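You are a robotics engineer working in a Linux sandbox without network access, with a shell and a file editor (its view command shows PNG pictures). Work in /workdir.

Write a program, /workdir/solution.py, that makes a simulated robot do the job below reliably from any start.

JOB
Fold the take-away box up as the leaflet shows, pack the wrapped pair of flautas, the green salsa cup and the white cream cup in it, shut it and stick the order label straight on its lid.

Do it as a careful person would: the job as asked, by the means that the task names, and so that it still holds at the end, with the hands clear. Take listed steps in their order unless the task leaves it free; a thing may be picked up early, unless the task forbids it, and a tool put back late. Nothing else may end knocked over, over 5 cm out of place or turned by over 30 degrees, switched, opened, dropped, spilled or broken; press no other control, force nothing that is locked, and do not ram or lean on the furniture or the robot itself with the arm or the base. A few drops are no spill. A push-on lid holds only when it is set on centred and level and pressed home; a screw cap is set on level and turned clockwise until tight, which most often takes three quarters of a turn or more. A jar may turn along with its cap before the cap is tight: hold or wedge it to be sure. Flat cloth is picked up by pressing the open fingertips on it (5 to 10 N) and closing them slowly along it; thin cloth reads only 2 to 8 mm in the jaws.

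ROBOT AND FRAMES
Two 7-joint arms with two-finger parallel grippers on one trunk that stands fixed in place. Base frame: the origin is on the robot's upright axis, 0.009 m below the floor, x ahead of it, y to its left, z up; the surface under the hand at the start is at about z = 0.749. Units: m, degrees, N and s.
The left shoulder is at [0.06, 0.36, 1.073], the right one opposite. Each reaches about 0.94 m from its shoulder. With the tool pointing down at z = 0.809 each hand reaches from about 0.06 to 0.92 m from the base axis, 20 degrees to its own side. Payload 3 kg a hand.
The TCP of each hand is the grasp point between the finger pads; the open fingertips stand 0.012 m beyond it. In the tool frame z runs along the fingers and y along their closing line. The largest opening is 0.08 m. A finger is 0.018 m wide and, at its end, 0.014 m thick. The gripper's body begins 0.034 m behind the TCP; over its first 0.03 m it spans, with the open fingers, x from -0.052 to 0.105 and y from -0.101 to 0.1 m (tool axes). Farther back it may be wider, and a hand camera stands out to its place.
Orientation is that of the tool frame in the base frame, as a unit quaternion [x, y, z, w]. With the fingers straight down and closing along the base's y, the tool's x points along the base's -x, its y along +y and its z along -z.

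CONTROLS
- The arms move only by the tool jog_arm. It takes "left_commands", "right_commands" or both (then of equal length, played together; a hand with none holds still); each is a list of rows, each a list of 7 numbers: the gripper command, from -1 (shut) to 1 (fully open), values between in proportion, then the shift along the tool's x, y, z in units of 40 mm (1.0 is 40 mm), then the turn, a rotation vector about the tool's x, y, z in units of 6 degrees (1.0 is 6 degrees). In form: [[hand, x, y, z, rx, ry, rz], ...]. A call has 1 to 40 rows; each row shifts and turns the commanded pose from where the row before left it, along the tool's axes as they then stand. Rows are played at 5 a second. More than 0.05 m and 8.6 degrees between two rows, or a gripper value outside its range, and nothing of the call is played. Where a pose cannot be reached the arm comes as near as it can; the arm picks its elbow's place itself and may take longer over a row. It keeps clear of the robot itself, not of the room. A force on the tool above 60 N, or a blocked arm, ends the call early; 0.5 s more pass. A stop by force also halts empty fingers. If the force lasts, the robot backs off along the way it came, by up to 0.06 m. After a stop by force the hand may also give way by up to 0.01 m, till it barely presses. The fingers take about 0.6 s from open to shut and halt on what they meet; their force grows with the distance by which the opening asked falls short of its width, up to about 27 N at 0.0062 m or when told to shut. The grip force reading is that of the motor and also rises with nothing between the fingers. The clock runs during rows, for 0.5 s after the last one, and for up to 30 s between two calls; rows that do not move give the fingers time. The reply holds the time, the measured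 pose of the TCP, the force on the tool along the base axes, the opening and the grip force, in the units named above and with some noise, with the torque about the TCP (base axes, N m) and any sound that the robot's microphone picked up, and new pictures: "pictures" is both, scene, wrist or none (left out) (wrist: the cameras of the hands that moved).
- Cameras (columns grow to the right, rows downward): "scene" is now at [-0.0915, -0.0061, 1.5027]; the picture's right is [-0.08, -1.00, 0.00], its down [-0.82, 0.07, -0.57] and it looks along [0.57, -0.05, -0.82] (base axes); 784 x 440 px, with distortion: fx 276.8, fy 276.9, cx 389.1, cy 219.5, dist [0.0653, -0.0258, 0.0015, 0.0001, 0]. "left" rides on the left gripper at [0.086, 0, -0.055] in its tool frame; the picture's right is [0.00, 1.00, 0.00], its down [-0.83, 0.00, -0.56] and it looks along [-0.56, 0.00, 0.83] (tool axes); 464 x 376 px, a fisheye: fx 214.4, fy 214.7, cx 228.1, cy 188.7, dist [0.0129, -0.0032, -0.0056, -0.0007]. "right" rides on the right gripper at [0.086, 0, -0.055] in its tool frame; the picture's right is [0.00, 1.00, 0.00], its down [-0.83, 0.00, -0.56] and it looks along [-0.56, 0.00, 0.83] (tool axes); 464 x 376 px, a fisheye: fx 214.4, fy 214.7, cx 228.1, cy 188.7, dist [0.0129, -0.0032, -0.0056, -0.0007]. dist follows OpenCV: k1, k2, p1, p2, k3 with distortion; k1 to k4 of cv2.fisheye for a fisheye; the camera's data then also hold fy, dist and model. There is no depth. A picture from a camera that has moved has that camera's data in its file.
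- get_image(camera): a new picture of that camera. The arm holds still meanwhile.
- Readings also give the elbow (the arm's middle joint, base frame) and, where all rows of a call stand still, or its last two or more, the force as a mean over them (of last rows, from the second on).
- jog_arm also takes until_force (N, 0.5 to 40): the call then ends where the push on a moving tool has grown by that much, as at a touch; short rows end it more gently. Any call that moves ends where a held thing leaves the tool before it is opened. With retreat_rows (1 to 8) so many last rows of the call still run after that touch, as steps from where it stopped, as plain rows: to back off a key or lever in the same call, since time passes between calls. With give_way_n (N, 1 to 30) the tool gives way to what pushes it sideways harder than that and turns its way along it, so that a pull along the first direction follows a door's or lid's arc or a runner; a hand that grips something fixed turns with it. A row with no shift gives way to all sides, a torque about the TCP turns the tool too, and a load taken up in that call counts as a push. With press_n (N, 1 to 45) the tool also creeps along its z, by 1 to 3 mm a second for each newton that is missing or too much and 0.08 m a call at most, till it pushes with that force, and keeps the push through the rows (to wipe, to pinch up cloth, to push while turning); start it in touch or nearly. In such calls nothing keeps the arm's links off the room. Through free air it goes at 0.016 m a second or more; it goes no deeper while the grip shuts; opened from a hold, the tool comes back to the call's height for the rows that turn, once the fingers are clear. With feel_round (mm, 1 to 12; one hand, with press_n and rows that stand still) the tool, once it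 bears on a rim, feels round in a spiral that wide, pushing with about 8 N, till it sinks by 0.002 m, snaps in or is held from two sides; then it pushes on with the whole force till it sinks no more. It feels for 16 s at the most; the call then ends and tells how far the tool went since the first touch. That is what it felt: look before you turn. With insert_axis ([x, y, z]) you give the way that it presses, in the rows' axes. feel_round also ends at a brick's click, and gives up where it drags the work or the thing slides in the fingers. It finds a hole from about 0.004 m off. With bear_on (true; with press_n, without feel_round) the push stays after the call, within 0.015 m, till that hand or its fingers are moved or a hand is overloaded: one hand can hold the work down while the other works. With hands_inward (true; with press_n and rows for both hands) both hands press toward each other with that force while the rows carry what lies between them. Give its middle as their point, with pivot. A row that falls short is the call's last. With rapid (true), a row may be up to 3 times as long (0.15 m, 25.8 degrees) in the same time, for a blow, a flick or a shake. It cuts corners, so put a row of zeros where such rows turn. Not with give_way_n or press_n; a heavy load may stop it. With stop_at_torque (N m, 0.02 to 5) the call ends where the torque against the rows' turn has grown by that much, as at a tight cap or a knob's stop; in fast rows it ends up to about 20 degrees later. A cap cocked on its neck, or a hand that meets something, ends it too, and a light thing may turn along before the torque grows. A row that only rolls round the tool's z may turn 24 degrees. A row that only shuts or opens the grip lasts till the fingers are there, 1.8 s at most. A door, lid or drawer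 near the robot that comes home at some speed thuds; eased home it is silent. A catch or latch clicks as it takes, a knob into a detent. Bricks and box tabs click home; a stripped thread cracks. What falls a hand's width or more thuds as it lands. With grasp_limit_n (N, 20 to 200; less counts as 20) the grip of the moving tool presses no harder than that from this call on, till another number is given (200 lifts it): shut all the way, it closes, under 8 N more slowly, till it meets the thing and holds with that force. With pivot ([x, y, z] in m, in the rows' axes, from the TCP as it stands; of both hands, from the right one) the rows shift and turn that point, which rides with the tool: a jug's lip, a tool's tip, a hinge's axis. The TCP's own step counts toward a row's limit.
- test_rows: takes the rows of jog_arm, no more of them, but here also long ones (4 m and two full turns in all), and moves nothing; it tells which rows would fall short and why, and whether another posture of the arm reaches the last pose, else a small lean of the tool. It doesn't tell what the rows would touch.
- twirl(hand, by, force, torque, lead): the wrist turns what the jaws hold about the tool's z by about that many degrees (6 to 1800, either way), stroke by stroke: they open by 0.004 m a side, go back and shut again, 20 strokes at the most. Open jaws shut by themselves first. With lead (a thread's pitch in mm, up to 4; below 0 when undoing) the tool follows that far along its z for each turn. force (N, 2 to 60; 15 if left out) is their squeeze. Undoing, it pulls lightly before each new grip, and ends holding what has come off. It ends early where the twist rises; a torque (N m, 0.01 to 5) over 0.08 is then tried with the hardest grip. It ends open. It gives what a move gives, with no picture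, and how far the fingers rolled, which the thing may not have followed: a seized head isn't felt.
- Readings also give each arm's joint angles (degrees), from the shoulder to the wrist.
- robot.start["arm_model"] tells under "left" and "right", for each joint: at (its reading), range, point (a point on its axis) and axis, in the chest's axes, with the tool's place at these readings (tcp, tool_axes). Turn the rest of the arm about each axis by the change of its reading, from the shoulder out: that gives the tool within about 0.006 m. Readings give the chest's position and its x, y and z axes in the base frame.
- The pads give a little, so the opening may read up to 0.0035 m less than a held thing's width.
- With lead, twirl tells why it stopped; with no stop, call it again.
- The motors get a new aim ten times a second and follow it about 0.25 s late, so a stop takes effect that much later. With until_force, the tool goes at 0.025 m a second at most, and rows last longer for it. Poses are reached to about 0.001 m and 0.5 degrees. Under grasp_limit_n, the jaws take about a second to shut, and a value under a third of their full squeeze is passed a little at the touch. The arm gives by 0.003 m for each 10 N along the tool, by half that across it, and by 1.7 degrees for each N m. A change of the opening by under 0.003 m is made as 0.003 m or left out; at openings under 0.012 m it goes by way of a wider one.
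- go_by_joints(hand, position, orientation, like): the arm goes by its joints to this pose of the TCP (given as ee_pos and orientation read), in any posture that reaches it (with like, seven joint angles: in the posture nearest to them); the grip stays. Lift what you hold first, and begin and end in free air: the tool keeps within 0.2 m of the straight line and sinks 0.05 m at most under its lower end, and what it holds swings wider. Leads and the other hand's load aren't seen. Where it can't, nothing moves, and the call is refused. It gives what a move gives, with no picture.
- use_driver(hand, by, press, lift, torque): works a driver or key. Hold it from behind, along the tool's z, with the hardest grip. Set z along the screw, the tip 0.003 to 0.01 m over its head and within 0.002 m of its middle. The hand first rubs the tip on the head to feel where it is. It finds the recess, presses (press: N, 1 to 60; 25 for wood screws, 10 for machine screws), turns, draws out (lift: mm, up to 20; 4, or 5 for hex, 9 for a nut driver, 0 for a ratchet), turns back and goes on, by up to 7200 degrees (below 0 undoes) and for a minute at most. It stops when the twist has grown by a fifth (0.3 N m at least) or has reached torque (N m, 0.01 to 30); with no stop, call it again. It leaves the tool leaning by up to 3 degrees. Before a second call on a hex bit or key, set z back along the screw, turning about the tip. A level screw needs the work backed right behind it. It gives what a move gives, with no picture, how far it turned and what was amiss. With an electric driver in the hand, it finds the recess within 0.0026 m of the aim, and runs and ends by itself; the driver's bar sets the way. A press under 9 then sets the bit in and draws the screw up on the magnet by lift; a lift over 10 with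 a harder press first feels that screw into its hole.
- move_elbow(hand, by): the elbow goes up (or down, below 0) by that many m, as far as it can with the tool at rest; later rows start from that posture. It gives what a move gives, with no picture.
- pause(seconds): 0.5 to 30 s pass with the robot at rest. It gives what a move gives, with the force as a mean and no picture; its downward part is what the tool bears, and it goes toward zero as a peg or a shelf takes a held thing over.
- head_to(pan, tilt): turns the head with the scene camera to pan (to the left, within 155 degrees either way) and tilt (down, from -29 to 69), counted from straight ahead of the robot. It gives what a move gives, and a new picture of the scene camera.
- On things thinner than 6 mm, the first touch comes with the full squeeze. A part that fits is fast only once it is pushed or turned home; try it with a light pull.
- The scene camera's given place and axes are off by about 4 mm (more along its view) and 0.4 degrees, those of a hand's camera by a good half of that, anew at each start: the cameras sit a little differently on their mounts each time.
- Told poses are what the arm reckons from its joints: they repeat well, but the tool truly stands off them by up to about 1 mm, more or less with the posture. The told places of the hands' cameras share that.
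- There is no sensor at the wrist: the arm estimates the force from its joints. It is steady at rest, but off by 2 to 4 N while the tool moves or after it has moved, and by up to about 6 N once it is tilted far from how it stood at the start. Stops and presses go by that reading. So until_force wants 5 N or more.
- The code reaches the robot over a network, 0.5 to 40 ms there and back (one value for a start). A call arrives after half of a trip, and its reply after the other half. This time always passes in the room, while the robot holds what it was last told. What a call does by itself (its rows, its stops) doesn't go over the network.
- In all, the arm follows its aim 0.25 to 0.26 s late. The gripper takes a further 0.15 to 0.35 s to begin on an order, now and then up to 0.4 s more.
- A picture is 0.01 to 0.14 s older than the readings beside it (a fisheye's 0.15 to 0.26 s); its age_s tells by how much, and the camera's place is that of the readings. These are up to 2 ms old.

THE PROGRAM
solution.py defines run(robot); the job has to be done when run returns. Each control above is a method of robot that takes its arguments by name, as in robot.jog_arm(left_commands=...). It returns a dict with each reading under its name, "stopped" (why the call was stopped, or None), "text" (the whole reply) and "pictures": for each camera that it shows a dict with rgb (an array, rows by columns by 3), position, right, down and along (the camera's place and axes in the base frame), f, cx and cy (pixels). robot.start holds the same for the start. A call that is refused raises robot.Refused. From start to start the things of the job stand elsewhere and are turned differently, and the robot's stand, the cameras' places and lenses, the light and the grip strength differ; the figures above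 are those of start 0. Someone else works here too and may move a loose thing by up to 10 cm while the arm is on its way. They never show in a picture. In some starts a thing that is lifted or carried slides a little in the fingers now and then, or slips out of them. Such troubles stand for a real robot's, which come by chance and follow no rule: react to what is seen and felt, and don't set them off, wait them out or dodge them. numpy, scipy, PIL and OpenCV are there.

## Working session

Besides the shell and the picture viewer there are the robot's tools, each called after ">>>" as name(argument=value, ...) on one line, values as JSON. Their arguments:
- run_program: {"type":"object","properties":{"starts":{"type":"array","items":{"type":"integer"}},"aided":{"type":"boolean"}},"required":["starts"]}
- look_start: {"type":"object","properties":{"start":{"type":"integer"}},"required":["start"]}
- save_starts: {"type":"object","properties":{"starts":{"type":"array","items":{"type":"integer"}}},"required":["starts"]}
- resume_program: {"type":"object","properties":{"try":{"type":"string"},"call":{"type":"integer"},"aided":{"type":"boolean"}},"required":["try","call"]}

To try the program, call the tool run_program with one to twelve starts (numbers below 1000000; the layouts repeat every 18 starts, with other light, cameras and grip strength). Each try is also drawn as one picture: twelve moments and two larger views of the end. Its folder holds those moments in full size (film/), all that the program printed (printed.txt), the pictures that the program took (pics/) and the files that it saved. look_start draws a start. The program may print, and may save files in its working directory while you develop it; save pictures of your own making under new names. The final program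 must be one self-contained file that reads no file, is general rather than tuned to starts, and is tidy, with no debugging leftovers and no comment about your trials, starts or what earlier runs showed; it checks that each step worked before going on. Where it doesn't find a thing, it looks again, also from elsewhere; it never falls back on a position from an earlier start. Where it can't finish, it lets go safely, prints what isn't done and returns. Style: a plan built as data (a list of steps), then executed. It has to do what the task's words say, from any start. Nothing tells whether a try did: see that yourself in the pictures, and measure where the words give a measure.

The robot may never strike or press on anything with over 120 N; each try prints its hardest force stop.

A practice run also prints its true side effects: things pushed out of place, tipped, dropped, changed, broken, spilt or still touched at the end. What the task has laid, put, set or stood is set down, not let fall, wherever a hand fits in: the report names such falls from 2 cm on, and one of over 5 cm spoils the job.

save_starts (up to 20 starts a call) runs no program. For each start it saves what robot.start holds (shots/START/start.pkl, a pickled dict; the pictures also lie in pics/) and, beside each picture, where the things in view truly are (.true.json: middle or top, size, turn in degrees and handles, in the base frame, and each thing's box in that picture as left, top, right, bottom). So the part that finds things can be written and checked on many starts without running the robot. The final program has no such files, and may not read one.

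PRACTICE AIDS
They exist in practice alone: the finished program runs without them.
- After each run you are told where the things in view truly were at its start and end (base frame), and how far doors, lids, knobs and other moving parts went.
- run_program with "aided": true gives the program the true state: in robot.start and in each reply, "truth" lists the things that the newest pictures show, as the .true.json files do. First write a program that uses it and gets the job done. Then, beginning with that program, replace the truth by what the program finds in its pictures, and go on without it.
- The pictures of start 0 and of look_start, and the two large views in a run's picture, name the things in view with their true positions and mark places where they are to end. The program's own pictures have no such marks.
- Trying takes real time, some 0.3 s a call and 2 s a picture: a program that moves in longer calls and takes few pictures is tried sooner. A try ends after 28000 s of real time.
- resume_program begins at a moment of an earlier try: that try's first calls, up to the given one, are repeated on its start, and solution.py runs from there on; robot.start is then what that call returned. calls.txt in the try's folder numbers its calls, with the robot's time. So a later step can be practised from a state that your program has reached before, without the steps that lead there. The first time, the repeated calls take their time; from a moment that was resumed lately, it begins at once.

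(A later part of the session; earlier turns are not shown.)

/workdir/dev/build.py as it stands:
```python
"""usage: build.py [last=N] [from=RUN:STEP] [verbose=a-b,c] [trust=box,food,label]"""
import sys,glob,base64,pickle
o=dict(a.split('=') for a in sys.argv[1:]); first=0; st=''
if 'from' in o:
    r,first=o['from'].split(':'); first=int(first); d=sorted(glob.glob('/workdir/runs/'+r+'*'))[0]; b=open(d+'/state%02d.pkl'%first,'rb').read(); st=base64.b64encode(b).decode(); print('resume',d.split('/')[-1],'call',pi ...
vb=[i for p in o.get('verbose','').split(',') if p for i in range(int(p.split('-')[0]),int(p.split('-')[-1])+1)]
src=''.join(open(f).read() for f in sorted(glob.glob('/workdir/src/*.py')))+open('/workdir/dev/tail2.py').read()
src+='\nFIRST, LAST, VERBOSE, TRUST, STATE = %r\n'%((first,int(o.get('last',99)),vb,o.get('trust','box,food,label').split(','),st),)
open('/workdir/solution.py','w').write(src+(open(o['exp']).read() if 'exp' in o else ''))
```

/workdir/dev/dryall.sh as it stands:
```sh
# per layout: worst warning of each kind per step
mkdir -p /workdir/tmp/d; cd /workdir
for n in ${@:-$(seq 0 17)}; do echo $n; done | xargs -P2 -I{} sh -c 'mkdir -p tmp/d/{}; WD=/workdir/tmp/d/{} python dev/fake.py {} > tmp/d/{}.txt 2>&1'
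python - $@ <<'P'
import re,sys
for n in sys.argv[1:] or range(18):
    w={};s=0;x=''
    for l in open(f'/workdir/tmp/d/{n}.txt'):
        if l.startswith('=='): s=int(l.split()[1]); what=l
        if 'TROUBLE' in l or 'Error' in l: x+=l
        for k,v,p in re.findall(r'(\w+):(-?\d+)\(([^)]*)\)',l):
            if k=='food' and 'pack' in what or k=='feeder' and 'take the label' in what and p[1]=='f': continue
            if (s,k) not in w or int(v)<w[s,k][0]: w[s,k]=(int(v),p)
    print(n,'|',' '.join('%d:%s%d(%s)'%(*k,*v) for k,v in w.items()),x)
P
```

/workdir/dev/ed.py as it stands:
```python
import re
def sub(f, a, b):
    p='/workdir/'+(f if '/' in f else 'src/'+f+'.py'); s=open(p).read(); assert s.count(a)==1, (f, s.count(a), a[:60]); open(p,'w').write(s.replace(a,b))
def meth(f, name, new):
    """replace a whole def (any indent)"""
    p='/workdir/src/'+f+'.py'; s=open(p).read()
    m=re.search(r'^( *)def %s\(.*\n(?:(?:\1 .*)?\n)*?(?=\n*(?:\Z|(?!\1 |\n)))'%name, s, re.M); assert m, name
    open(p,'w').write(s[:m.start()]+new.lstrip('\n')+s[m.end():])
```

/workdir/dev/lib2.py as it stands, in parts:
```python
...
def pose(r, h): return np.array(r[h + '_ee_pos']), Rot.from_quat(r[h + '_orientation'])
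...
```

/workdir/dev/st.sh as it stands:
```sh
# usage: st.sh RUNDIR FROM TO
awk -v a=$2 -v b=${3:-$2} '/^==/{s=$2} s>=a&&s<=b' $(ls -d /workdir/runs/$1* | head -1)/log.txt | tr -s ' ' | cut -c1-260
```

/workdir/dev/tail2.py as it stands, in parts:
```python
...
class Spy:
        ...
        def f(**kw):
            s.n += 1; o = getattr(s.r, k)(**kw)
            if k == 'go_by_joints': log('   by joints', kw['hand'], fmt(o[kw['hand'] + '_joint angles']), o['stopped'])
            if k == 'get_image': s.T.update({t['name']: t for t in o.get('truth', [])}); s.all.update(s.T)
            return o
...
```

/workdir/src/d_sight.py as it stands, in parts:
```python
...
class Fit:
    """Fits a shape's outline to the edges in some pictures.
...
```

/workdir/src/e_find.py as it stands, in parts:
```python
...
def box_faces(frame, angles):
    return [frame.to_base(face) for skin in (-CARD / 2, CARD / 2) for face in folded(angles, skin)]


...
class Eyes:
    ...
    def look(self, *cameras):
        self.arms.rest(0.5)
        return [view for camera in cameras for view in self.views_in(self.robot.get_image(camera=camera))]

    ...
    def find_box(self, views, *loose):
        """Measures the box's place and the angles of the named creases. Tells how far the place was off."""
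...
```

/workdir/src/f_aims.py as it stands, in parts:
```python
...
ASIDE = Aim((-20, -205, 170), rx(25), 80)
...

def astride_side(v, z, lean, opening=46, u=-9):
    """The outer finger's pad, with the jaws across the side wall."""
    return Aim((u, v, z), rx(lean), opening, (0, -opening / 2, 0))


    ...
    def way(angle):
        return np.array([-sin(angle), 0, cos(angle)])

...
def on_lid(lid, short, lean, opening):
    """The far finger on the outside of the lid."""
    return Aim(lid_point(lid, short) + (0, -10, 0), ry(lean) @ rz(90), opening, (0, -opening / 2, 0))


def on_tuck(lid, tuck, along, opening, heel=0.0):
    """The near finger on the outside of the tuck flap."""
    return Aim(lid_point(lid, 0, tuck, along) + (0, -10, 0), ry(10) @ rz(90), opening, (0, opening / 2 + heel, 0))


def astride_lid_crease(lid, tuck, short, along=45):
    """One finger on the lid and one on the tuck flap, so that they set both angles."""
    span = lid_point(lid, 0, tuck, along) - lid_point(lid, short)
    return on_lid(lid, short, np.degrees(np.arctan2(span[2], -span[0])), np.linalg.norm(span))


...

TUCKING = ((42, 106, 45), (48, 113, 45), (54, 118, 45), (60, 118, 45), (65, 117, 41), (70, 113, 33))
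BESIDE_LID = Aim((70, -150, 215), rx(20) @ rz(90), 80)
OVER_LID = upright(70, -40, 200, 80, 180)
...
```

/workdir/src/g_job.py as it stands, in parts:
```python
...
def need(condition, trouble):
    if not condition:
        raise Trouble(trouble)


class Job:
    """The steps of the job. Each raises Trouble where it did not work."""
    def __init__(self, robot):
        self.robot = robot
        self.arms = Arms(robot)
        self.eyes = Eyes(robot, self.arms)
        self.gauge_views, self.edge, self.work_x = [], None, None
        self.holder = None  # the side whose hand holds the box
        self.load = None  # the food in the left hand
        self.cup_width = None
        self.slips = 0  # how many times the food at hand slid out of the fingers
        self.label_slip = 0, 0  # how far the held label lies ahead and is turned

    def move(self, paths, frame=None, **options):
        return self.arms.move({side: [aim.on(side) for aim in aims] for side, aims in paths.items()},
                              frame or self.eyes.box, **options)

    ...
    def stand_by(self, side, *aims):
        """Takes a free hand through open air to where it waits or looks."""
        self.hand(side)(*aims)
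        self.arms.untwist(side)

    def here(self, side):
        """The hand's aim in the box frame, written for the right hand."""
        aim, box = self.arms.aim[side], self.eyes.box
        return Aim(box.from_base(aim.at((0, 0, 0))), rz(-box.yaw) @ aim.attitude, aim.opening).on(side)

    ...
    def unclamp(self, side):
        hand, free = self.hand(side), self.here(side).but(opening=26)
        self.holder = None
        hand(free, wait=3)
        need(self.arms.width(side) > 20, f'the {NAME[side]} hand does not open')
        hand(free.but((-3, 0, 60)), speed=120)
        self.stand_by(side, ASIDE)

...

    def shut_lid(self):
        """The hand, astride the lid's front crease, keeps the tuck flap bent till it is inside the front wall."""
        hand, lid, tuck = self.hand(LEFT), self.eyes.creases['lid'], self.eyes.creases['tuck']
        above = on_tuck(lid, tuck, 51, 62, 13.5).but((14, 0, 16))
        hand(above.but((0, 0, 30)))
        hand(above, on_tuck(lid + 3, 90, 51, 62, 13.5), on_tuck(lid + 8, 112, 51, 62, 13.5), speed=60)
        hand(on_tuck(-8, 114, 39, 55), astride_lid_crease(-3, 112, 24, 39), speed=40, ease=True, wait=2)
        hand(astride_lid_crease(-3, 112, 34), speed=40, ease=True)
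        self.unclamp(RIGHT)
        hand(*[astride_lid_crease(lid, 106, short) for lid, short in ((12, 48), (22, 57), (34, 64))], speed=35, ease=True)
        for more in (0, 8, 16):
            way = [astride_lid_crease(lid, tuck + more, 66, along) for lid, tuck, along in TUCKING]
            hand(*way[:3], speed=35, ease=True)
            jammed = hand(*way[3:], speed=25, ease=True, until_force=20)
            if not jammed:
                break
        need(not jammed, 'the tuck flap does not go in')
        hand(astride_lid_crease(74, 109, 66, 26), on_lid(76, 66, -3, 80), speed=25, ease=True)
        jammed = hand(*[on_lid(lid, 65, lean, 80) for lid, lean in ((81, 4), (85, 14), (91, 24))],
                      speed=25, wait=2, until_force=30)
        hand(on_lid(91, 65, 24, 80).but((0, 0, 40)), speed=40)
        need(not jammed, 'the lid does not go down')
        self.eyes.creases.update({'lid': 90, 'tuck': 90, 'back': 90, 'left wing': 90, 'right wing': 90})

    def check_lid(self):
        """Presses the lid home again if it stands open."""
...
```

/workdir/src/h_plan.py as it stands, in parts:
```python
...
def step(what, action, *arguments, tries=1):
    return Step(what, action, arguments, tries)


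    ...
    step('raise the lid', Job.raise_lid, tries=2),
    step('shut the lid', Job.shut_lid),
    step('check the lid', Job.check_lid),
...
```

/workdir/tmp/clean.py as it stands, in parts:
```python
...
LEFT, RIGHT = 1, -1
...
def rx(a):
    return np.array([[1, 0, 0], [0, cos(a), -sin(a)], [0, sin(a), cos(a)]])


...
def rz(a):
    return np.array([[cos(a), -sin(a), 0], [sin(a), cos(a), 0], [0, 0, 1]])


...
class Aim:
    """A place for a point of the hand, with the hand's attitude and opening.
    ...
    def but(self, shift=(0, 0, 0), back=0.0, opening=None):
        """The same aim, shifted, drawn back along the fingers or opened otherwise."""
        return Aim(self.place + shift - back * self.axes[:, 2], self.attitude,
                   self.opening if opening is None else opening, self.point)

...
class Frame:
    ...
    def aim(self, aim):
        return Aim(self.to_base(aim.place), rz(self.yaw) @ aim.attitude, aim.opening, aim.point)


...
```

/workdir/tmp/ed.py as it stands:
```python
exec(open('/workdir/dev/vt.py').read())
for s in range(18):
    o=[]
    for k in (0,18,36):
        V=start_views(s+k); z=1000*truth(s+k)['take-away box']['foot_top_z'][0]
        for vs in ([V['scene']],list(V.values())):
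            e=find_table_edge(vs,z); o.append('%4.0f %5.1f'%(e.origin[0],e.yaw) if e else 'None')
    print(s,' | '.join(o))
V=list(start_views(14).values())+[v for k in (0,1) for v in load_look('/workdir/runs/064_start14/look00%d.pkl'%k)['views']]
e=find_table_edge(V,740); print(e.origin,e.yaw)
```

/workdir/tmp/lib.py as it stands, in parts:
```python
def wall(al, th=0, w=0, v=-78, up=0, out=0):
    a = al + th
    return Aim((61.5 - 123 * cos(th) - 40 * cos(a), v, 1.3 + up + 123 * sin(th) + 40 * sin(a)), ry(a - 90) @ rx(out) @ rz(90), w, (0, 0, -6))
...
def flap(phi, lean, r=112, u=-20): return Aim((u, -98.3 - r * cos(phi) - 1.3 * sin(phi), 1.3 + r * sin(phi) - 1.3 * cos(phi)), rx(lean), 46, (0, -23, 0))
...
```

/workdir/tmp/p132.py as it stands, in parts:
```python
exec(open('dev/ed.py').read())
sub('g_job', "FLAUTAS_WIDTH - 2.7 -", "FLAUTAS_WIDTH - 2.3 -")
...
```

```bash
cd /workdir && cp -r src tmp/src_133 && python - <<'E'
exec(open('dev/ed.py').read())
sub('f_aims','''def astride_side(v, z''','''def on_wall_top(v, z):
    """The lower edge of the nearly level fingertips, which leave the inside of the side wall free."""
    return Aim((-36, v, z), rx(80) @ rz(-90), 16, (-9, 0, 0))


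def astride_side(v, z''')
sub('g_job','''    def shut_lid(self):''','''    def hold_down(self):
        """The right hand lets go of the side wall and presses on its top instead, out of the lid's way."""
        hand, v = self.hand(RIGHT), self.here(RIGHT).place[1] + 0.5
        self.unclamp(RIGHT)
        hand(on_wall_top(v - 70, 130), on_wall_top(v, 80))
        need(hand(on_wall_top(v, 58), speed=15, until_force=8), 'the right hand misses the wall')
        hand(self.here(RIGHT).but((0, 0, -2)), wait=1)
        self.holder = RIGHT

    def shut_lid(self):''')
sub('g_job','''        self.unclamp(RIGHT)
        hand(*[astride_lid_crease''','''        hand(*[astride_lid_crease''')
sub('g_job','''        need(not jammed, 'the lid does not go down')
''','''        need(not jammed, 'the lid does not go down')
        self.holder = None
        self.stand_by(RIGHT, on_wall_top(-100, 90), on_wall_top(-165, 130), ASIDE)
''')
sub('h_plan','''    step('shut the lid', Job.shut_lid),''','''    step('hold the box down', Job.hold_down),
    step('shut the lid', Job.shut_lid),''')
E
python dev/build.py && time sh dev/dryall.sh
```

```text
0 | 2:platform3(lfB) 5:joint1(r4) 5:IK-10() 7:feeder12(rw7) 25:joint4(l4) 28:joint4(r4) 
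1 |  
2 | 7:feeder-4(rw7) 35:table-8(rbody) 
3 | 23:joint1(l4) 23:IK-18() 
4 | 7:joint1(r5) 7:IK-1() 29:arms10(body/w7) 
5 | 2:platform8(lfB) 5:joint1(r4) 5:IK-1() 7:feeder7(rw7) 28:joint2(r4) 
6 | 2:platform6(lbody) 25:joint1(l4) 25:IK-21() 34:joint1(r4) 34:IK-2() 
7 |  
8 |  
9 | 7:feeder10(rw7) 
10 |  
11 |  
12 | 7:feeder11(rw7) 
13 | 7:joint1(r5) 7:arms0(w5/w5) 7:IK-17() 35:table-7(rbody) 
14 | 7:feeder8(rw7) 
15 | 35:table-8(rbody) 
16 |  
17 |  
real	2m34.507s
user	5m2.281s
sys	0m1.569s
```

```bash
cd /workdir && python dev/build.py trust= from=134:31 verbose=31-32 last=33
```

```text
resume 134_start74 call 394
```

>>> resume_program(try="134_start74", call=394, aided=true)

```text
start 74: the program ran to its end; ended at 616 s after 39 calls; force stops 0; side effects: none; picture: runs/137_start74/film.png
truly, at the start (base frame, m): take-away box middle [0.484, -0.249, 0.751], turned -120.0 degrees; wrapped pair of flautas middle [0.453, 0.158, 0.77], turned 64.0 degrees; take-away box inside top [0.487, -0.251, 0.753], turned -120.0 degrees; green salsa cup middle [0.526, 0.074, 0.769], turned 64.0 degrees; white cream cup middle [0.563, 0.151, 0.769], turned 64.0 degrees; order label middle [0.526, -0.589, 0.825], turned -68.0 degrees; take-away box right outer wall middle [0.418, -0.361, 0.751], turned to 0.0 degrees (shut 90.0, open 0.0); take-away box right wall top middle [0.4, -0.391, 0.751], turned to 0.0 degrees (shut 90.0, open 0.0); take-away box right back ear middle [0.501, -0.401, 0.751], turned to 0.0 degrees (shut 90.0, open 0.0); take-away box right front ear middle [0.343, -0.308, 0.751], turned to -0.0 degrees (shut 90.0, open 0.0); pink prep board middle [0.506, 0.132, 0.754], turned 64.0 degrees; take-away box back wall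 middle [0.564, -0.296, 0.751], turned to -0.0 degrees (shut 90.0, open 0.0); take-away box front wall middle [0.404, -0.202, 0.751], turned to 0.0 degrees (shut 90.0, open 0.0); take-away box right inner wall middle [0.383, -0.42, 0.751], turned to 0.0 degrees (shut 90.0, open 0.0); take-away box left front ear middle [0.467, -0.097, 0.751], turned to -0.0 degrees (shut 90.0, open 0.0); take-away box right lid wing middle [0.588, -0.438, 0.751], turned to 0.0 degrees (shut 90.0, open 0.0)
truly, at the end (base frame, m): order label middle [0.526, -0.589, 0.825], turned -68.0 degrees; take-away box right wall top middle [0.454, -0.222, 0.814], turned to 94.8 degrees (shut 90.0, open 0.0); take-away box lid middle [0.449, -0.127, 0.812], turned to 91.0 degrees (shut 90.0, open 0.0); take-away box left wall top middle [0.443, -0.032, 0.815], turned to 87.6 degrees (shut 90.0, open 0.0); take-away box back wall middle [0.51, -0.124, 0.783], turned to 91.2 degrees (shut 90.0, open 0.0); take-away box right outer wall middle [0.454, -0.225, 0.783], turned to 89.6 degrees (shut 90.0, open 0.0); take-away box right lid wing middle [0.454, -0.215, 0.789], turned to 88.3 degrees (shut 90.0, open 0.0); take-away box right inner wall middle [0.454, -0.219, 0.783], turned to 85.3 degrees (shut 90.0, open 0.0); take-away box left lid wing middle [0.444, -0.04, 0.789], turned to 89.1 degrees (shut 90.0, open 0.0); take-away box left inner wall middle [0.443, -0.036, 0.784], turned to 91.8 degrees (shut 90.0, open 0.0); take-away box left outer wall middle [0.443, -0.029, 0.783], turned to 89.6 degrees (shut 90.0, open 0.0); take-away box front wall middle [0.387, -0.131, 0.783], turned to 89.2 degrees (shut 90.0, open 0.0); label feeder middle [0.55, -0.579, 0.787], turned -68.0 degrees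; pink prep board middle [0.506, 0.132, 0.754], turned 64.0 degrees; box leaflet middle [0.913, -0.268, 0.883], turned -96.0 degrees
truly, parts that move: take-away box right outer wall turns from 90 (shut) to 0 (open) degrees: 0 at the start, 0 to 90.6 on the way, 89.6 at the end; take-away box right wall top turns from 90 (shut) to 0 (open) degrees: 0 at the start, 0 to 99.5 on the way, 94.8 at the end; take-away box right back ear turns from 90 (shut) to 0 (open) degrees: 0 at the start, 0 to 131.9 on the way, 89.6 at the end; take-away box right front ear turns from 90 (shut) to 0 (open) degrees: -0 at the start, -0 to 138.7 on the way, 89.5 at the end; take-away box back wall turns from 90 (shut) to 0 (open) degrees: -0 at the start, -0 to 135.1 on the way, 91.2 at the end; take-away box front wall turns from 90 (shut) to 0 (open) degrees: 0 at the start, -14.3 to 89.9 on the way, 89.2 at the end; take-away box right inner wall turns from 90 (shut) to 0 (open) degrees: 0 at the start, 0 to 110.9 on the way, 85.3 at the end; take-away box left front ear turns from 90 (shut) to 0 (open) degrees: -0 at the start, -0 to 141.1 on the way, 89.5 at the end
```

```bash
cd /workdir && sh dev/st.sh 137 31 33 | sed 's/ flaut.*//' | cut -c1-200
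```

```text
== 31 hold the box down @394
 t575 R[-37 -94 32] w26.4 :: box[1 2 1] y0 t0 BW=91 LLW=80 RLW=81 RWT=88 TF=70
 t576 R[-40 -94 92] w26.4 :: box[1 2 1] y0 t0 BW=91 LLW=80 RLW=81 RWT=88 TF=70
 t578 R[-20 -205 170] w80.0 :: box[1 2 1] y0 t0 BW=91 L=-29 LLW=80 LWT=85 RLW=81 RWT=88 TF=70
 t582 R[-36 -94 80] w15.9 :: box[1 2 1] y0 t0 BW=91 LLW=80 RLW=81 RWT=88 TF=70
 t584 R[-36 -94 58] d[-1 1 7] w15.9 stopped in row 8 (right hand): TOUCH :: box[1 2 1] y0 t0 BW=91 LLW=80 RLW=81 RWT=88 TF=70
 t585 R[-37 -91 72] d[0 0 2] w15.9 F[0 1 10] :: box[1 2 1] y0 t0 BW=91 LLW=80 RLW=81 RWT=88 TF=70
== 32 shut the lid @406
 t587 L[98 10 257] d[-0 1 -2] w61.6 :: box[1 2 1] y0 t0 BW=91 L=-29 RLW=81 RWT=88 TF=70
 t590 L[49 10 176] d[0 -1 2] w61.6 F[1 1 6] :: box[1 2 1] y0 t0 BW=91 L=-23 LLW=80 RLW=81 RWT=88 TF=113
 t592 L[68 10 160] d[1 -1 4] w40.0 F[-0 1 7] :: box[1 2 1] y0 t0 BW=91 L=-6 LLW=80 RLW=81 RWT=88 TF=108
 t593 L[68 10 150] d[0 -1 3] w47.3 :: box[1 2 1] y0 t0 BW=91 L=-2 LLW=80 RLW=81 RWT=88 TF=109
 t597 L[32 10 111] d[1 -1 5] w60.1 F[0 1 7] :: box[-5 2 1] y0 t0 BW=91 L=27 LLW=84 LWT=88 RLW=83 TF=117
 t598 L[19 10 97] d[5 -2 17] w62.3 F[9 7 32] :: box[-5 2 1] y6 t0 BW=91 L=40 LLW=87 LWT=88 RIW=85 RLW=87 RWT=95 TF=125
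 t600 L[12 10 84] d[-0 -2 5] w62.7 g3 F[-0 -0 8] :: box[5 1 1] y2 t0 BW=91 L=65 LLW=88 RIW=85 RWT=95 TF=110
 t602 L[10 10 79] d[1 -1 3] w80.0 :: box[3 2 1] y2 t0 BW=91 L=72 RIW=85 RWT=95 TF=102
 t604 L[7 10 65] d[1 -1 5] w79.6 F[-4 1 10] :: box[2 2 1] y3 t0 BW=91 L=91 LWT=88 RIW=85 RLW=88 RWT=95
 t606 L[7 10 105] w80.0 :: box[2 2 1] y3 t0 BW=91 L=91 LWT=88 RIW=85 RLW=88 RWT=95
 t611 R[-20 -205 170] w80.0 :: box[2 2 1] y3 t0 BW=91 L=91 LIW=92 LWT=88 RWT=95
== 33 check the lid @428
 t614 L[70 40 200] w80.0 
 by joints left [40 23 5 104 -2 54 -134] None
 look 0 left right box[2 2 1] y3 t0 BW=91 L=91 LWT=88 RIW=85 RLW=88 RWT=95
 box [449 -128 3] moved 5 err [-0.2 -1.4 0.1] L 91/91
END box[0 1 1] y-0 t0 BW=91 L=91 LIW=92 LWT=88 RIW=85 RLW=88 RWT=95
```

```bash
cd /workdir && python - <<'E'
exec(open('dev/ed.py').read())
sub('f_aims','Aim((-36, v, z), rx(80) @ rz(-90), 16, (-9, 0, 0))','Aim((-46, v, z), rx(82) @ rz(-90), 0, (-9, 0, 0))')
sub('g_job','self.here(RIGHT).place[1] + 0.5','self.here(RIGHT).place[1] - 1')
sub('g_job','''        hand(self.here(RIGHT).but((0, 0, -2)), wait=1)
        self.holder = RIGHT''','''        hand(self.here(RIGHT).but((0, 0, -3)), wait=1)
        self.holder = RIGHT''')
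E
python dev/build.py trust= from=134:31 verbose=31-32 last=33
```

```text
resume 134_start74 call 394
```

>>> resume_program(try="134_start74", call=394, aided=true)

```text
start 74: the program ran to its end; ended at 615 s after 39 calls; force stops 0; side effects: none; picture: runs/138_start74/film.png
truly, at the start (base frame, m): take-away box middle [0.484, -0.249, 0.751], turned -120.0 degrees; wrapped pair of flautas middle [0.453, 0.158, 0.77], turned 64.0 degrees; take-away box inside top [0.487, -0.251, 0.753], turned -120.0 degrees; green salsa cup middle [0.526, 0.074, 0.769], turned 64.0 degrees; white cream cup middle [0.563, 0.151, 0.769], turned 64.0 degrees; order label middle [0.526, -0.589, 0.825], turned -68.0 degrees; take-away box right outer wall middle [0.418, -0.361, 0.751], turned to 0.0 degrees (shut 90.0, open 0.0); take-away box right wall top middle [0.4, -0.391, 0.751], turned to 0.0 degrees (shut 90.0, open 0.0); take-away box right back ear middle [0.501, -0.401, 0.751], turned to 0.0 degrees (shut 90.0, open 0.0); take-away box right front ear middle [0.343, -0.308, 0.751], turned to -0.0 degrees (shut 90.0, open 0.0); pink prep board middle [0.506, 0.132, 0.754], turned 64.0 degrees; take-away box back wall middle [0.564, -0.296, 0.751], turned to -0.0 degrees (shut 90.0, open 0.0); take-away box front wall middle [0.404, -0.202, 0.751], turned to 0.0 degrees (shut 90.0, open 0.0); take-away box right inner wall middle [0.383, -0.42, 0.751], turned to 0.0 degrees (shut 90.0, open 0.0); take-away box left front ear middle [0.467, -0.097, 0.751], turned to -0.0 degrees (shut 90.0, open 0.0); take-away box right lid wing middle [0.588, -0.438, 0.751], turned to 0.0 degrees (shut 90.0, open 0.0)
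truly, at the end (base frame, m): order label middle [0.526, -0.589, 0.825], turned -68.0 degrees; take-away box right wall top middle [0.445, -0.22, 0.815], turned to 88.3 degrees (shut 90.0, open 0.0); take-away box lid middle [0.447, -0.125, 0.812], turned to 91.1 degrees (shut 90.0, open 0.0); take-away box left wall top middle [0.449, -0.03, 0.815], turned to 87.3 degrees (shut 90.0, open 0.0); take-away box back wall middle [0.508, -0.126, 0.783], turned to 91.1 degrees (shut 90.0, open 0.0); take-away box right outer wall middle [0.445, -0.224, 0.783], turned to 89.6 degrees (shut 90.0, open 0.0); take-away box right lid wing middle [0.445, -0.212, 0.789], turned to 89.1 degrees (shut 90.0, open 0.0); take-away box right inner wall middle [0.445, -0.216, 0.784], turned to 91.0 degrees (shut 90.0, open 0.0); take-away box left inner wall middle [0.448, -0.034, 0.784], turned to 92.0 degrees (shut 90.0, open 0.0); take-away box left outer wall middle [0.449, -0.027, 0.783], turned to 89.6 degrees (shut 90.0, open 0.0); take-away box tuck flap middle [0.388, -0.124, 0.782], turned to 88.5 degrees (shut 90.0, open 0.0); take-away box front wall middle [0.385, -0.124, 0.783], turned to 89.3 degrees (shut 90.0, open 0.0); pink prep board middle [0.506, 0.132, 0.754], turned 64.0 degrees; label feeder middle [0.55, -0.579, 0.787], turned -68.0 degrees; box leaflet middle [0.913, -0.268, 0.883], turned -96.0 degrees
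truly, parts that move: take-away box right outer wall turns from 90 (shut) to 0 (open) degrees: 0 at the start, 0 to 89.6 on the way, 89.6 at the end; take-away box right wall top turns from 90 (shut) to 0 (open) degrees: 0 at the start, 0 to 89.3 on the way, 88.3 at the end; take-away box right back ear turns from 90 (shut) to 0 (open) degrees: 0 at the start, 0 to 0 on the way, 0 at the end; take-away box right front ear turns from 90 (shut) to 0 (open) degrees: -0 at the start, -0 to 89.5 on the way, 89.5 at the end; take-away box back wall turns from 90 (shut) to 0 (open) degrees: -0 at the start, -0 to 91.2 on the way, 91.1 at the end; take-away box front wall turns from 90 (shut) to 0 (open) degrees: 0 at the start, 0 to 89.6 on the way, 89.3 at the end; take-away box right inner wall turns from 90 (shut) to 0 (open) degrees: 0 at the start, 0 to 91.2 on the way, 91 at the end; take-away box left front ear turns from 90 (shut) to 0 (open) degrees: -0 at the start, -0 to 89.5 on the way, 89.5 at the end
```

```bash
cd /workdir && sh dev/st.sh 138 31 33 | sed 's/ flaut.*//' | cut -c1-200 | tail -n +5
```

```text
 t583 R[-46 -95 80] w0.0 :: box[1 2 1] y0 t0 BW=91 L=-29 LLW=80 LWT=85 RLW=81 RWT=88 TF=70
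 t585 R[-46 -95 58] d[-1 -1 7] w0.0 stopped in row 7 (right hand): TOUCH :: box[1 2 1] y0 t0 BW=91 L=-29 LLW=80 LWT=85 RLW=81 RWT=88 TF=70
 t586 R[-47 -95 71] d[1 0 3] w0.0 F[1 1 13] :: box[1 2 1] y0 t0 BW=91 L=-29 LLW=80 LWT=85 RLW=81 RWT=88 TF=70
== 32 shut the lid @406
 t587 L[98 10 257] w61.6 :: box[1 2 1] y0 t0 BW=91 L=-29 LLW=80 RLW=81 RWT=88 TF=70
 t590 L[49 10 176] w61.6 :: box[1 2 1] y0 t0 BW=91 L=-22 LLW=80 LWT=85 RLW=81 RWT=88 TF=115
 t592 L[68 10 160] w40.3 F[1 2 6] :: box[1 2 1] y0 t0 BW=91 L=-5 LLW=80 LWT=85 RLW=81 RWT=88 TF=111
 t593 L[68 10 150] w47.5 :: box[1 2 1] y0 t0 BW=91 LLW=80 LWT=85 RLW=81 RWT=88 TF=113
 t596 L[32 10 111] d[-0 -0 2] w69.2 F[-1 1 8] :: box[1 2 1] y0 t0 BW=91 L=31 LLW=86 LWT=87 RLW=86 TF=107
 t598 L[19 10 97] w61.6 :: box[2 2 1] y-1 t0 BW=91 L=53 LLW=88 LWT=87 RLW=88 TF=118
 t599 L[12 10 84] d[0 1 3] w62.0 g4 F[3 -1 9] :: box[2 2 1] y-1 t0 BW=91 L=66 LWT=87 RLW=88 TF=115
 t601 L[10 10 79] w80.0 F[-0 1 5] :: box[0 4 1] y-1 t0 BW=91 L=75 LWT=87 RWT=88 TF=101
 t603 L[7 10 65] d[2 -0 4] w79.4 F[-1 3 11] :: box[-1 4 1] y-1 t0 BW=91 L=91 LWT=87 RWT=88
 t604 L[7 10 105] w80.0 :: box[-1 4 1] y-1 t0 BW=91 L=91 LWT=87 RWT=88
 t609 R[-20 -205 170] w80.0 :: box[-1 4 1] y-1 t0 BW=91 L=91 LIW=92 LWT=87 RWT=88
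== 33 check the lid @428
 t613 L[70 40 200] w80.0 
 by joints left [40 23 5 104 -3 53 -134] None
 look 0 left right box[-1 4 1] y-1 t0 BW=91 L=91 LIW=92 LWT=87 RWT=88
 box [447 -126 -1] moved 4 err [ 0.4 -1.4 -0.4] L 91/91
END box[-0 1 1] y0 t0 BW=91 L=91 LIW=92 LWT=87 RWT=88
```

```bash
cd /workdir && sed -n '/def find_box/,/def gauge/p' src/e_find.py | head -50; sed -n '/def hold_down/,/def check_lid/p' src/g_job.py
```

```text
    def find_box(self, views, *loose):
        """Measures the box's place and the angles of the named creases. Tells how far the place was off."""
        def shape(values):
            return box_faces(Frame(*values[:2], old.origin[2], values[2]), {**self.creases, **dict(zip(loose, values[3:]))})

        def fit_from(frame, bent=1.0):
            return Fit(views, shape, [*frame.origin[:2], frame.yaw, *[bent * self.creases.get(name, 0) for name in loose]],
                       [10, 10, 4] + [12] * len(loose), 'green')

        old = self.box
        fit = fit_from(old)
        if fit.share < 0.8:
            faces = folded(self.creases)
            lift = (0, 0, np.vstack(faces)[:, 2].mean())
            frame, _ = scan(views[:1], [('green', [face - lift for face in faces], 25, 1)], old.origin + lift, 130,
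                            old.yaw + np.arange(-45, 46, 5), 4.0)
            fit = max(fit, fit_from(frame), key=lambda f: f.share)
            sprung_back = max((fit_from(old, bent) for bent in (0.75, 0.5, 0.25)), key=lambda f: f.share)
            fit = sprung_back if sprung_back.share > fit.share + 0.1 else fit
        if fit.share < 0.5:
            raise Trouble('the box does not look as it should')
        self.box = Frame(*fit.values[:2], old.origin[2], fit.values[2])
        self.creases.update(zip(loose, fit.values[3:]))
        return self.box.gap(old)

    def find_board(self, views, middle, reach=160):
        """The corners of the board that the food lies on."""
        def shape(values):
            x, y, yaw, length, width = values
            return [Frame(x, y, middle[2], yaw).to_base(rectangle(-length, length, -width, width, z)) for z in (0, -BOARD)]

        frame, score = scan(views, PATTERNS['board'], middle, reach, range(-90, 90, 6), 5.0)
        if score < 0.35:
            return None
        fit = Fit(views, shape, [*frame.origin[:2], frame.yaw, 86, 101], [15, 15, 6, 10, 10], 'pink', (24, 14, 8, 4))
        return shape(fit.values)[0]

    def depth_on_board(self, place):
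        """How far inside the board's edge a place lies."""
        return cv2.pointPolygonTest(np.float32(self.board[:, :2]), place[:2].tolist(), True)

    def find_food(self, views, name, middle, reach):
        """The frame of a piece of food, with the origin under its middle, at the given middle's height."""
        lift = (0, 0, 0.6 * FOOD_HEIGHT if name == FLAUTAS else FOOD_HEIGHT)
        frame, score = scan(views, PATTERNS[name], np.add(middle, lift), reach, range(-90, 90, 6) if name == FLAUTAS else (0,))
        if score < (0.33 if reach > 30 else 0.22):
            return None
        frame, _ = scan(views, PATTERNS[name], frame.origin, 8, frame.yaw + np.arange(-6, 7) if name == FLAUTAS else (0,), 1.0)
        return Frame(*(frame.origin - lift), frame.yaw)

    def hold_down(self):
        """The right hand lets go of the side wall and presses on its top instead, out of the lid's way."""
        hand, v = self.hand(RIGHT), self.here(RIGHT).place[1] - 1
        self.unclamp(RIGHT)
        hand(on_wall_top(v - 70, 130), on_wall_top(v, 80))
        need(hand(on_wall_top(v, 58), speed=15, until_force=8), 'the right hand misses the wall')
        hand(self.here(RIGHT).but((0, 0, -3)), wait=1)
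        self.holder = RIGHT

    def shut_lid(self):
        """The hand, astride the lid's front crease, keeps the tuck flap bent till it is inside the front wall."""
        hand, lid, tuck = self.hand(LEFT), self.eyes.creases['lid'], self.eyes.creases['tuck']
        above = on_tuck(lid, tuck, 51, 62, 13.5).but((14, 0, 16))
        hand(above.but((0, 0, 30)))
        hand(above, on_tuck(lid + 3, 90, 51, 62, 13.5), on_tuck(lid + 8, 112, 51, 62, 13.5), speed=60)
        hand(on_tuck(-8, 114, 39, 55), astride_lid_crease(-3, 112, 24, 39), speed=40, ease=True, wait=2)
        hand(astride_lid_crease(-3, 112, 34), speed=40, ease=True)
        hand(*[astride_lid_crease(lid, 106, short) for lid, short in ((12, 48), (22, 57), (34, 64))], speed=35, ease=True)
        for more in (0, 8, 16):
            way = [astride_lid_crease(lid, tuck + more, 66, along) for lid, tuck, along in TUCKING]
            hand(*way[:3], speed=35, ease=True)
            jammed = hand(*way[3:], speed=25, ease=True, until_force=20)
            if not jammed:
                break
        need(not jammed, 'the tuck flap does not go in')
        hand(astride_lid_crease(74, 109, 66, 26), on_lid(76, 66, -3, 80), speed=25, ease=True)
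        jammed = hand(*[on_lid(lid, 65, lean, 80) for lid, lean in ((81, 4), (85, 14), (91, 24))],
                      speed=25, wait=2, until_force=30)
        hand(on_lid(91, 65, 24, 80).but((0, 0, 40)), speed=40)
        need(not jammed, 'the lid does not go down')
        self.holder = None
        self.stand_by(RIGHT, on_wall_top(-100, 90), on_wall_top(-165, 130), ASIDE)
        self.eyes.creases.update({'lid': 90, 'tuck': 90, 'back': 90, 'left wing': 90, 'right wing': 90})

    def check_lid(self):
```

```bash
cd /workdir && python - <<'E'
exec(open('dev/ed.py').read())
sub('e_find','''    def find_board(self''','''    def find_lid(self, views):
        """Measures the box with its lid and tuck flap, however far the lid stands open."""
        def shape(values):
            return box_faces(self.box, {**self.creases, 'lid': values[0], 'tuck': values[1]})

        guesses = ((-25, 70), (0, 70), (20, 70), (38, 70), (55, 60), (72, 100), (90, 90))
        fit = max((Fit(views, shape, guess, [12, 12], 'green') for guess in guesses), key=lambda f: f.share)
        self.creases.update(zip(('lid', 'tuck'), fit.values))
        self.find_box(views, 'lid', 'tuck')

    def find_board(self''')
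sub('f_aims','''TUCKING = ((42, 106, 45), (48, 113, 45), (54, 118, 45), (60, 118, 45), (65, 117, 41), (70, 113, 33))
''','''# The way astride the lid's crease: down to the front wall, and on while the tuck flap goes in behind it.
CLOSING = ((12, 106, 48), (22, 106, 57), (34, 106, 64), (42, 106, 66), (48, 113, 66), (54, 118, 66))
TUCKING = ((60, 118, 66, 45), (65, 117, 66, 41), (70, 113, 66, 33))
''')
sub('g_job','''        hand(self.here(RIGHT).but((0, 0, -3)), wait=1)
        self.holder = RIGHT''','''        self.holder, self.bearing = RIGHT, self.arms.aim[RIGHT].but((0, 0, -3))''')
sub('g_job','''        self.load = None  # the food''','''        self.bearing = None  # the aim with which the right hand holds the box down
        self.load = None  # the food''')
meth('g_job','shut_lid','''    def see_lid(self):
        """Tells the angles of the lid and the tuck flap."""
        here = self.here(LEFT)
        self.stand_by(LEFT, here.but((0, 0, BESIDE_LID.place[2] - here.place[2])), BESIDE_LID)
        self.eyes.find_lid(self.eyes.look('left'))
        return self.eyes.creases['lid'], self.eyes.creases['tuck']

    def straddle_lid(self, lid, tuck):
        """Bends the tuck flap and sets the fingers astride its crease. Tells the lid's angle then."""
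        hand = self.hand(LEFT)
        if lid > 10:
            astride = astride_lid_crease(lid, tuck, 30)
            hand(astride.but(back=70), astride.but(back=20), speed=150)
            hand(astride, astride_lid_crease(lid + 4, 100, 50), speed=35, ease=True)
            return lid + 4
        above = on_tuck(lid, tuck, 51, 62, 13.5).but((14, 0, 16))
        hand(above.but((0, 0, 30)))
        hand(above, on_tuck(lid + 3, 90, 51, 62, 13.5), on_tuck(lid + 8, 112, 51, 62, 13.5), speed=60)
        lid = max(lid + 21, -3)
        hand(on_tuck(lid - 5, 114, 39, 55), astride_lid_crease(lid, 112, 24, 39), speed=40, ease=True, wait=2)
        hand(astride_lid_crease(lid, 112, 34), speed=40, ease=True)
        return lid

    def tuck_in(self, lid):
        """The hand, astride the lid's front crease, keeps the tuck flap bent till it is inside the front wall."""
        hand = self.hand(LEFT)
        hand(*[astride_lid_crease(*pose) for pose in CLOSING if pose[0] > min(lid + 5, 50)], speed=35, ease=True, wait=1)
        jammed = hand(*[astride_lid_crease(*pose) for pose in TUCKING], speed=25, ease=True, until_force=20)
        need(not jammed, 'the tuck flap does not go in')
        hand(astride_lid_crease(74, 109, 66, 26), on_lid(76, 66, -3, 80), speed=25, ease=True)

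    def shut_lid(self):
        hand, (lid, tuck) = self.hand(LEFT), self.see_lid()
        self.arms.move({RIGHT: [self.bearing]}, wait=1)
        if lid < 60:
            self.tuck_in(self.straddle_lid(lid, tuck))
        else:
            hand(*[on_lid(lid, 66, -3, 80).but((0, 0, up)) for up in (70, 15)], speed=150)
        jammed = hand(*[on_lid(lid, 65, lean, 80) for lid, lean in ((81, 4), (85, 14), (91, 24))],
                      speed=25, wait=2, until_force=30)
        hand(on_lid(91, 65, 24, 80).but((0, 0, 40)), speed=40)
        need(not jammed, 'the lid does not go down')
        need(self.see_lid()[0] > 80, 'the lid springs open')
        self.eyes.creases.update({'lid': 90, 'tuck': 90, 'back': 90, 'left wing': 90, 'right wing': 90})
        self.holder = None
        self.stand_by(RIGHT, on_wall_top(-100, 90), on_wall_top(-165, 130), ASIDE)
''')
sub('h_plan',"step('shut the lid', Job.shut_lid),","step('shut the lid', Job.shut_lid, tries=3),")
E
sed -n '/def shut_lid/,/def check_lid/p' src/g_job.py | tail -5
cat > tmp/exp_jam.py <<'E'

_tuck_in, _count = Job.tuck_in, []
def _faulty(self, lid):
    global CLOSING, TUCKING
    _count.append(1); keep = CLOSING, TUCKING
    if len(_count) == 1:
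        CLOSING = [(p[0], min(p[1], 100), p[2]) for p in CLOSING]; TUCKING = [(p[0], 100, *p[2:]) for p in TUCKING]
    try: _tuck_in(self, lid)
    finally: CLOSING, TUCKING = keep
Job.tuck_in = _faulty
E
python dev/build.py trust= from=134:31 verbose=32 last=33 exp=tmp/exp_jam.py
```

```text
        self.eyes.creases.update({'lid': 90, 'tuck': 90, 'back': 90, 'left wing': 90, 'right wing': 90})
        self.holder = None
        self.stand_by(RIGHT, on_wall_top(-100, 90), on_wall_top(-165, 130), ASIDE)

    def check_lid(self):
resume 134_start74 call 394
```

>>> resume_program(try="134_start74", call=394, aided=true)

```text
start 74: the program ran to its end; ended at 621 s after 39 calls; force stops 0; side effects: none; picture: runs/139_start74/film.png
truly, at the start (base frame, m): take-away box middle [0.484, -0.249, 0.751], turned -120.0 degrees; wrapped pair of flautas middle [0.453, 0.158, 0.77], turned 64.0 degrees; take-away box inside top [0.487, -0.251, 0.753], turned -120.0 degrees; green salsa cup middle [0.526, 0.074, 0.769], turned 64.0 degrees; white cream cup middle [0.563, 0.151, 0.769], turned 64.0 degrees; order label middle [0.526, -0.589, 0.825], turned -68.0 degrees; take-away box right outer wall middle [0.418, -0.361, 0.751], turned to 0.0 degrees (shut 90.0, open 0.0); take-away box right wall top middle [0.4, -0.391, 0.751], turned to 0.0 degrees (shut 90.0, open 0.0); take-away box right back ear middle [0.501, -0.401, 0.751], turned to 0.0 degrees (shut 90.0, open 0.0); take-away box right front ear middle [0.343, -0.308, 0.751], turned to -0.0 degrees (shut 90.0, open 0.0); pink prep board middle [0.506, 0.132, 0.754], turned 64.0 degrees; take-away box back wall middle [0.564, -0.296, 0.751], turned to -0.0 degrees (shut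 90.0, open 0.0); take-away box front wall middle [0.404, -0.202, 0.751], turned to 0.0 degrees (shut 90.0, open 0.0); take-away box right inner wall middle [0.383, -0.42, 0.751], turned to 0.0 degrees (shut 90.0, open 0.0); take-away box left front ear middle [0.467, -0.097, 0.751], turned to -0.0 degrees (shut 90.0, open 0.0); take-away box right lid wing middle [0.588, -0.438, 0.751], turned to 0.0 degrees (shut 90.0, open 0.0)
truly, at the end (base frame, m): order label middle [0.526, -0.589, 0.825], turned -68.0 degrees; take-away box right wall top middle [0.445, -0.221, 0.815], turned to 88.3 degrees (shut 90.0, open 0.0); take-away box lid middle [0.447, -0.126, 0.812], turned to 91.0 degrees (shut 90.0, open 0.0); take-away box left wall top middle [0.449, -0.03, 0.815], turned to 87.5 degrees (shut 90.0, open 0.0); take-away box back wall middle [0.508, -0.127, 0.783], turned to 91.1 degrees (shut 90.0, open 0.0); take-away box right outer wall middle [0.445, -0.224, 0.783], turned to 89.6 degrees (shut 90.0, open 0.0); take-away box right lid wing middle [0.445, -0.213, 0.789], turned to 89.1 degrees (shut 90.0, open 0.0); take-away box right inner wall middle [0.445, -0.217, 0.784], turned to 91.0 degrees (shut 90.0, open 0.0); take-away box left inner wall middle [0.449, -0.034, 0.784], turned to 91.9 degrees (shut 90.0, open 0.0); take-away box left outer wall middle [0.449, -0.027, 0.783], turned to 89.6 degrees (shut 90.0, open 0.0); take-away box tuck flap middle [0.388, -0.124, 0.782], turned to 88.6 degrees (shut 90.0, open 0.0); take-away box front wall middle [0.385, -0.124, 0.783], turned to 89.2 degrees (shut 90.0, open 0.0); pink prep board middle [0.506, 0.132, 0.754], turned 64.0 degrees; label feeder middle [0.55, -0.579, 0.787], turned -68.0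 degrees; box leaflet middle [0.913, -0.268, 0.883], turned -96.0 degrees
truly, parts that move: take-away box right outer wall turns from 90 (shut) to 0 (open) degrees: 0 at the start, 0 to 89.6 on the way, 89.6 at the end; take-away box right wall top turns from 90 (shut) to 0 (open) degrees: 0 at the start, 0 to 89.3 on the way, 88.3 at the end; take-away box right back ear turns from 90 (shut) to 0 (open) degrees: 0 at the start, 0 to 0 on the way, 0 at the end; take-away box right front ear turns from 90 (shut) to 0 (open) degrees: -0 at the start, -0 to 89.5 on the way, 89.5 at the end; take-away box back wall turns from 90 (shut) to 0 (open) degrees: -0 at the start, -0 to 91.2 on the way, 91.1 at the end; take-away box front wall turns from 90 (shut) to 0 (open) degrees: 0 at the start, 0 to 89.6 on the way, 89.2 at the end; take-away box right inner wall turns from 90 (shut) to 0 (open) degrees: 0 at the start, 0 to 91.2 on the way, 91 at the end; take-away box left front ear turns from 90 (shut) to 0 (open) degrees: -0 at the start, -0 to 89.5 on the way, 89.5 at the end
```

```bash
cd /workdir && sh dev/st.sh 139 32 33 | sed -E 's/ flaut.*//; s/ (BW|[LR](LW|WT|IW))=[0-9]+//g' | cut -c1-170
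```

```text
== 32 shut the lid @399
 t586 L[70 150 215] w79.6 :: box[1 2 1] y0 t0 L=-29 TF=70
 look 0 left box[1 2 1] y0 t0 L=-29 TF=70
 box [448 -128 -0] moved 1 err [-0.5 -1.2 -0.1] L -26/-29 TF 66/70
 t589 R[400 -222 821] d[0 -1 3] w0.0 F[1 1 12] :: box[0 1 1] y0 t0 L=-29 TF=70
 t590 L[98 10 258] w61.6 :: box[0 1 1] y0 t0 L=-29 TF=70
 t593 L[49 10 176] w61.6 F[-1 -0 6] :: box[0 1 1] y0 t0 L=-22 TF=115
 t595 L[68 10 160] w40.0 g2 F[-1 0 7] :: box[0 1 1] y0 t0 L=-5 TF=111
 t597 L[68 10 150] w47.3 :: box[0 1 1] y0 t0 TF=113
 t601 L[19 10 97] w75.1 :: box[0 1 1] y0 t0 L=53 TF=101
 t603 L[12 10 84] w70.5 F[-2 -0 7] :: box[0 1 1] y0 t0 L=69 TF=103
 t604 L[10 10 79] w79.7 F[1 2 5] :: box[0 2 1] y-1 t0 L=76 TF=101
 t606 L[7 10 65] d[2 -1 4] w79.0 F[-2 3 11] :: box[-1 2 1] y-1 t0 L=91
 t608 L[7 10 105] w79.6 :: box[-1 2 1] y-1 t0 L=91
 t611 L[70 150 215] d[-1 -2 -2] w79.6 :: box[-1 2 1] y-1 t0 L=91
 look 1 left box[-1 2 1] y-1 t0 L=91
 box [447 -128 -2] moved 2 err [ 0.3 -1.9 -0.7] L 92/91 TF 90/89
 t616 R[-20 -205 170] w80.0 :: box[-0 2 1] y1 t0 L=91
== 33 check the lid @429
 t620 L[70 40 200] w79.6 
 look 2 left right box[-0 2 1] y1 t0 L=91
 box [447 -127 -1] moved 1 err [ 0.2 -1.1 -0.4] L 91/91
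END box[-0 1 1] y0 t0 L=91
```

```bash
cd /workdir && sed -i 's/100/96/g' tmp/exp_jam.py && python dev/build.py trust= from=134:31 verbose=32 last=33 exp=tmp/exp_jam.py
```

```text
resume 134_start74 call 394
```

>>> resume_program(try="134_start74", call=394, aided=true)

```text
start 74: the program ran to its end; ended at 620 s after 39 calls; force stops 0; side effects: none; picture: runs/140_start74/film.png
truly, at the start (base frame, m): take-away box middle [0.484, -0.249, 0.751], turned -120.0 degrees; wrapped pair of flautas middle [0.453, 0.158, 0.77], turned 64.0 degrees; take-away box inside top [0.487, -0.251, 0.753], turned -120.0 degrees; green salsa cup middle [0.526, 0.074, 0.769], turned 64.0 degrees; white cream cup middle [0.563, 0.151, 0.769], turned 64.0 degrees; order label middle [0.526, -0.589, 0.825], turned -68.0 degrees; take-away box right outer wall middle [0.418, -0.361, 0.751], turned to 0.0 degrees (shut 90.0, open 0.0); take-away box right wall top middle [0.4, -0.391, 0.751], turned to 0.0 degrees (shut 90.0, open 0.0); take-away box right back ear middle [0.501, -0.401, 0.751], turned to 0.0 degrees (shut 90.0, open 0.0); take-away box right front ear middle [0.343, -0.308, 0.751], turned to -0.0 degrees (shut 90.0, open 0.0); pink prep board middle [0.506, 0.132, 0.754], turned 64.0 degrees; take-away box back wall middle [0.564, -0.296, 0.751], turned to -0.0 degrees (shut 90.0, open 0.0); take-away box front wall middle [0.404, -0.202, 0.751], turned to 0.0 degrees (shut 90.0, open 0.0); take-away box right inner wall middle [0.383, -0.42, 0.751], turned to 0.0 degrees (shut 90.0, open 0.0); take-away box left front ear middle [0.467, -0.097, 0.751], turned to -0.0 degrees (shut 90.0, open 0.0); take-away box right lid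 wing middle [0.588, -0.438, 0.751], turned to 0.0 degrees (shut 90.0, open 0.0)
truly, at the end (base frame, m): order label middle [0.526, -0.589, 0.825], turned -68.0 degrees; take-away box right wall top middle [0.446, -0.222, 0.814], turned to 89.6 degrees (shut 90.0, open 0.0); take-away box lid middle [0.447, -0.127, 0.812], turned to 91.1 degrees (shut 90.0, open 0.0); take-away box left wall top middle [0.446, -0.032, 0.815], turned to 87.5 degrees (shut 90.0, open 0.0); take-away box back wall middle [0.507, -0.127, 0.783], turned to 91.1 degrees (shut 90.0, open 0.0); take-away box right outer wall middle [0.446, -0.226, 0.783], turned to 89.6 degrees (shut 90.0, open 0.0); take-away box right lid wing middle [0.446, -0.215, 0.789], turned to 87.9 degrees (shut 90.0, open 0.0); take-away box right inner wall middle [0.446, -0.219, 0.783], turned to 90.7 degrees (shut 90.0, open 0.0); take-away box left lid wing middle [0.447, -0.04, 0.789], turned to 89.1 degrees (shut 90.0, open 0.0); take-away box left inner wall middle [0.446, -0.036, 0.784], turned to 91.9 degrees (shut 90.0, open 0.0); take-away box left outer wall middle [0.446, -0.028, 0.783], turned to 89.6 degrees (shut 90.0, open 0.0); take-away box front wall middle [0.384, -0.127, 0.783], turned to 89.3 degrees (shut 90.0, open 0.0); pink prep board middle [0.506, 0.132, 0.754], turned 64.0 degrees; label feeder middle [0.55, -0.579, 0.787], turned -68.0 degrees; box leaflet middle [0.913, -0.268, 0.883], turned -96.0 degrees
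truly, parts that move: take-away box right outer wall turns from 90 (shut) to 0 (open) degrees: 0 at the start, 0 to 89.6 on the way, 89.6 at the end; take-away box right wall top turns from 90 (shut) to 0 (open) degrees: 0 at the start, 0 to 89.6 on the way, 89.6 at the end; take-away box right back ear turns from 90 (shut) to 0 (open) degrees: 0 at the start, 0 to 0 on the way, 0 at the end; take-away box right front ear turns from 90 (shut) to 0 (open) degrees: -0 at the start, -0 to 89.5 on the way, 89.5 at the end; take-away box back wall turns from 90 (shut) to 0 (open) degrees: -0 at the start, -0 to 91.2 on the way, 91.1 at the end; take-away box front wall turns from 90 (shut) to 0 (open) degrees: 0 at the start, 0 to 89.6 on the way, 89.3 at the end; take-away box right inner wall turns from 90 (shut) to 0 (open) degrees: 0 at the start, 0 to 91.2 on the way, 90.7 at the end; take-away box left front ear turns from 90 (shut) to 0 (open) degrees: -0 at the start, -0 to 89.5 on the way, 89.5 at the end
```

```bash
cd /workdir && sh dev/st.sh 140 32 33 | sed -E 's/ flaut.*//; s/ (BW|[LR](LW|WT|IW))=[0-9]+//g' | cut -c1-170 | tail -n +10
```

```text
 t600 L[19 10 97] w76.3 F[-2 0 7] :: box[0 2 1] y-0 t0 L=52 TF=98
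 t601 L[12 10 84] d[0 -1 7] w72.7 g2 F[-1 6 16] :: box[0 2 1] y-0 t0 L=62 TF=101
 t603 L[10 10 79] w80.0 :: box[0 3 1] y-1 t0 L=75 TF=101
 t605 L[7 10 65] d[1 -1 4] w79.6 F[-2 3 12] :: box[-2 2 1] y-0 t0 L=91 TF=88
 t607 L[7 10 105] w80.0 :: box[-2 2 1] y-0 t0 L=91
 t610 L[70 150 215] d[-2 -2 -3] w80.0 :: box[-2 2 1] y-0 t0 L=91
 look 1 left box[-2 2 1] y-0 t0 L=91
 box [447 -129 -0] moved 1 err [ 0.9 -1.5 -0.4] L 92/91 TF 100/88
 t616 R[-20 -205 170] w80.0 :: box[-1 1 1] y0 t0 L=91
== 33 check the lid @429
 t619 L[70 40 200] d[1 2 1] w80.0 
 look 2 left right box[-1 1 1] y0 t0 L=91
 box [446 -128 -0] moved 1 err [ 0.4 -1.5 -0.3] L 91/91
END box[-0 1 1] y0 t0 L=91
```

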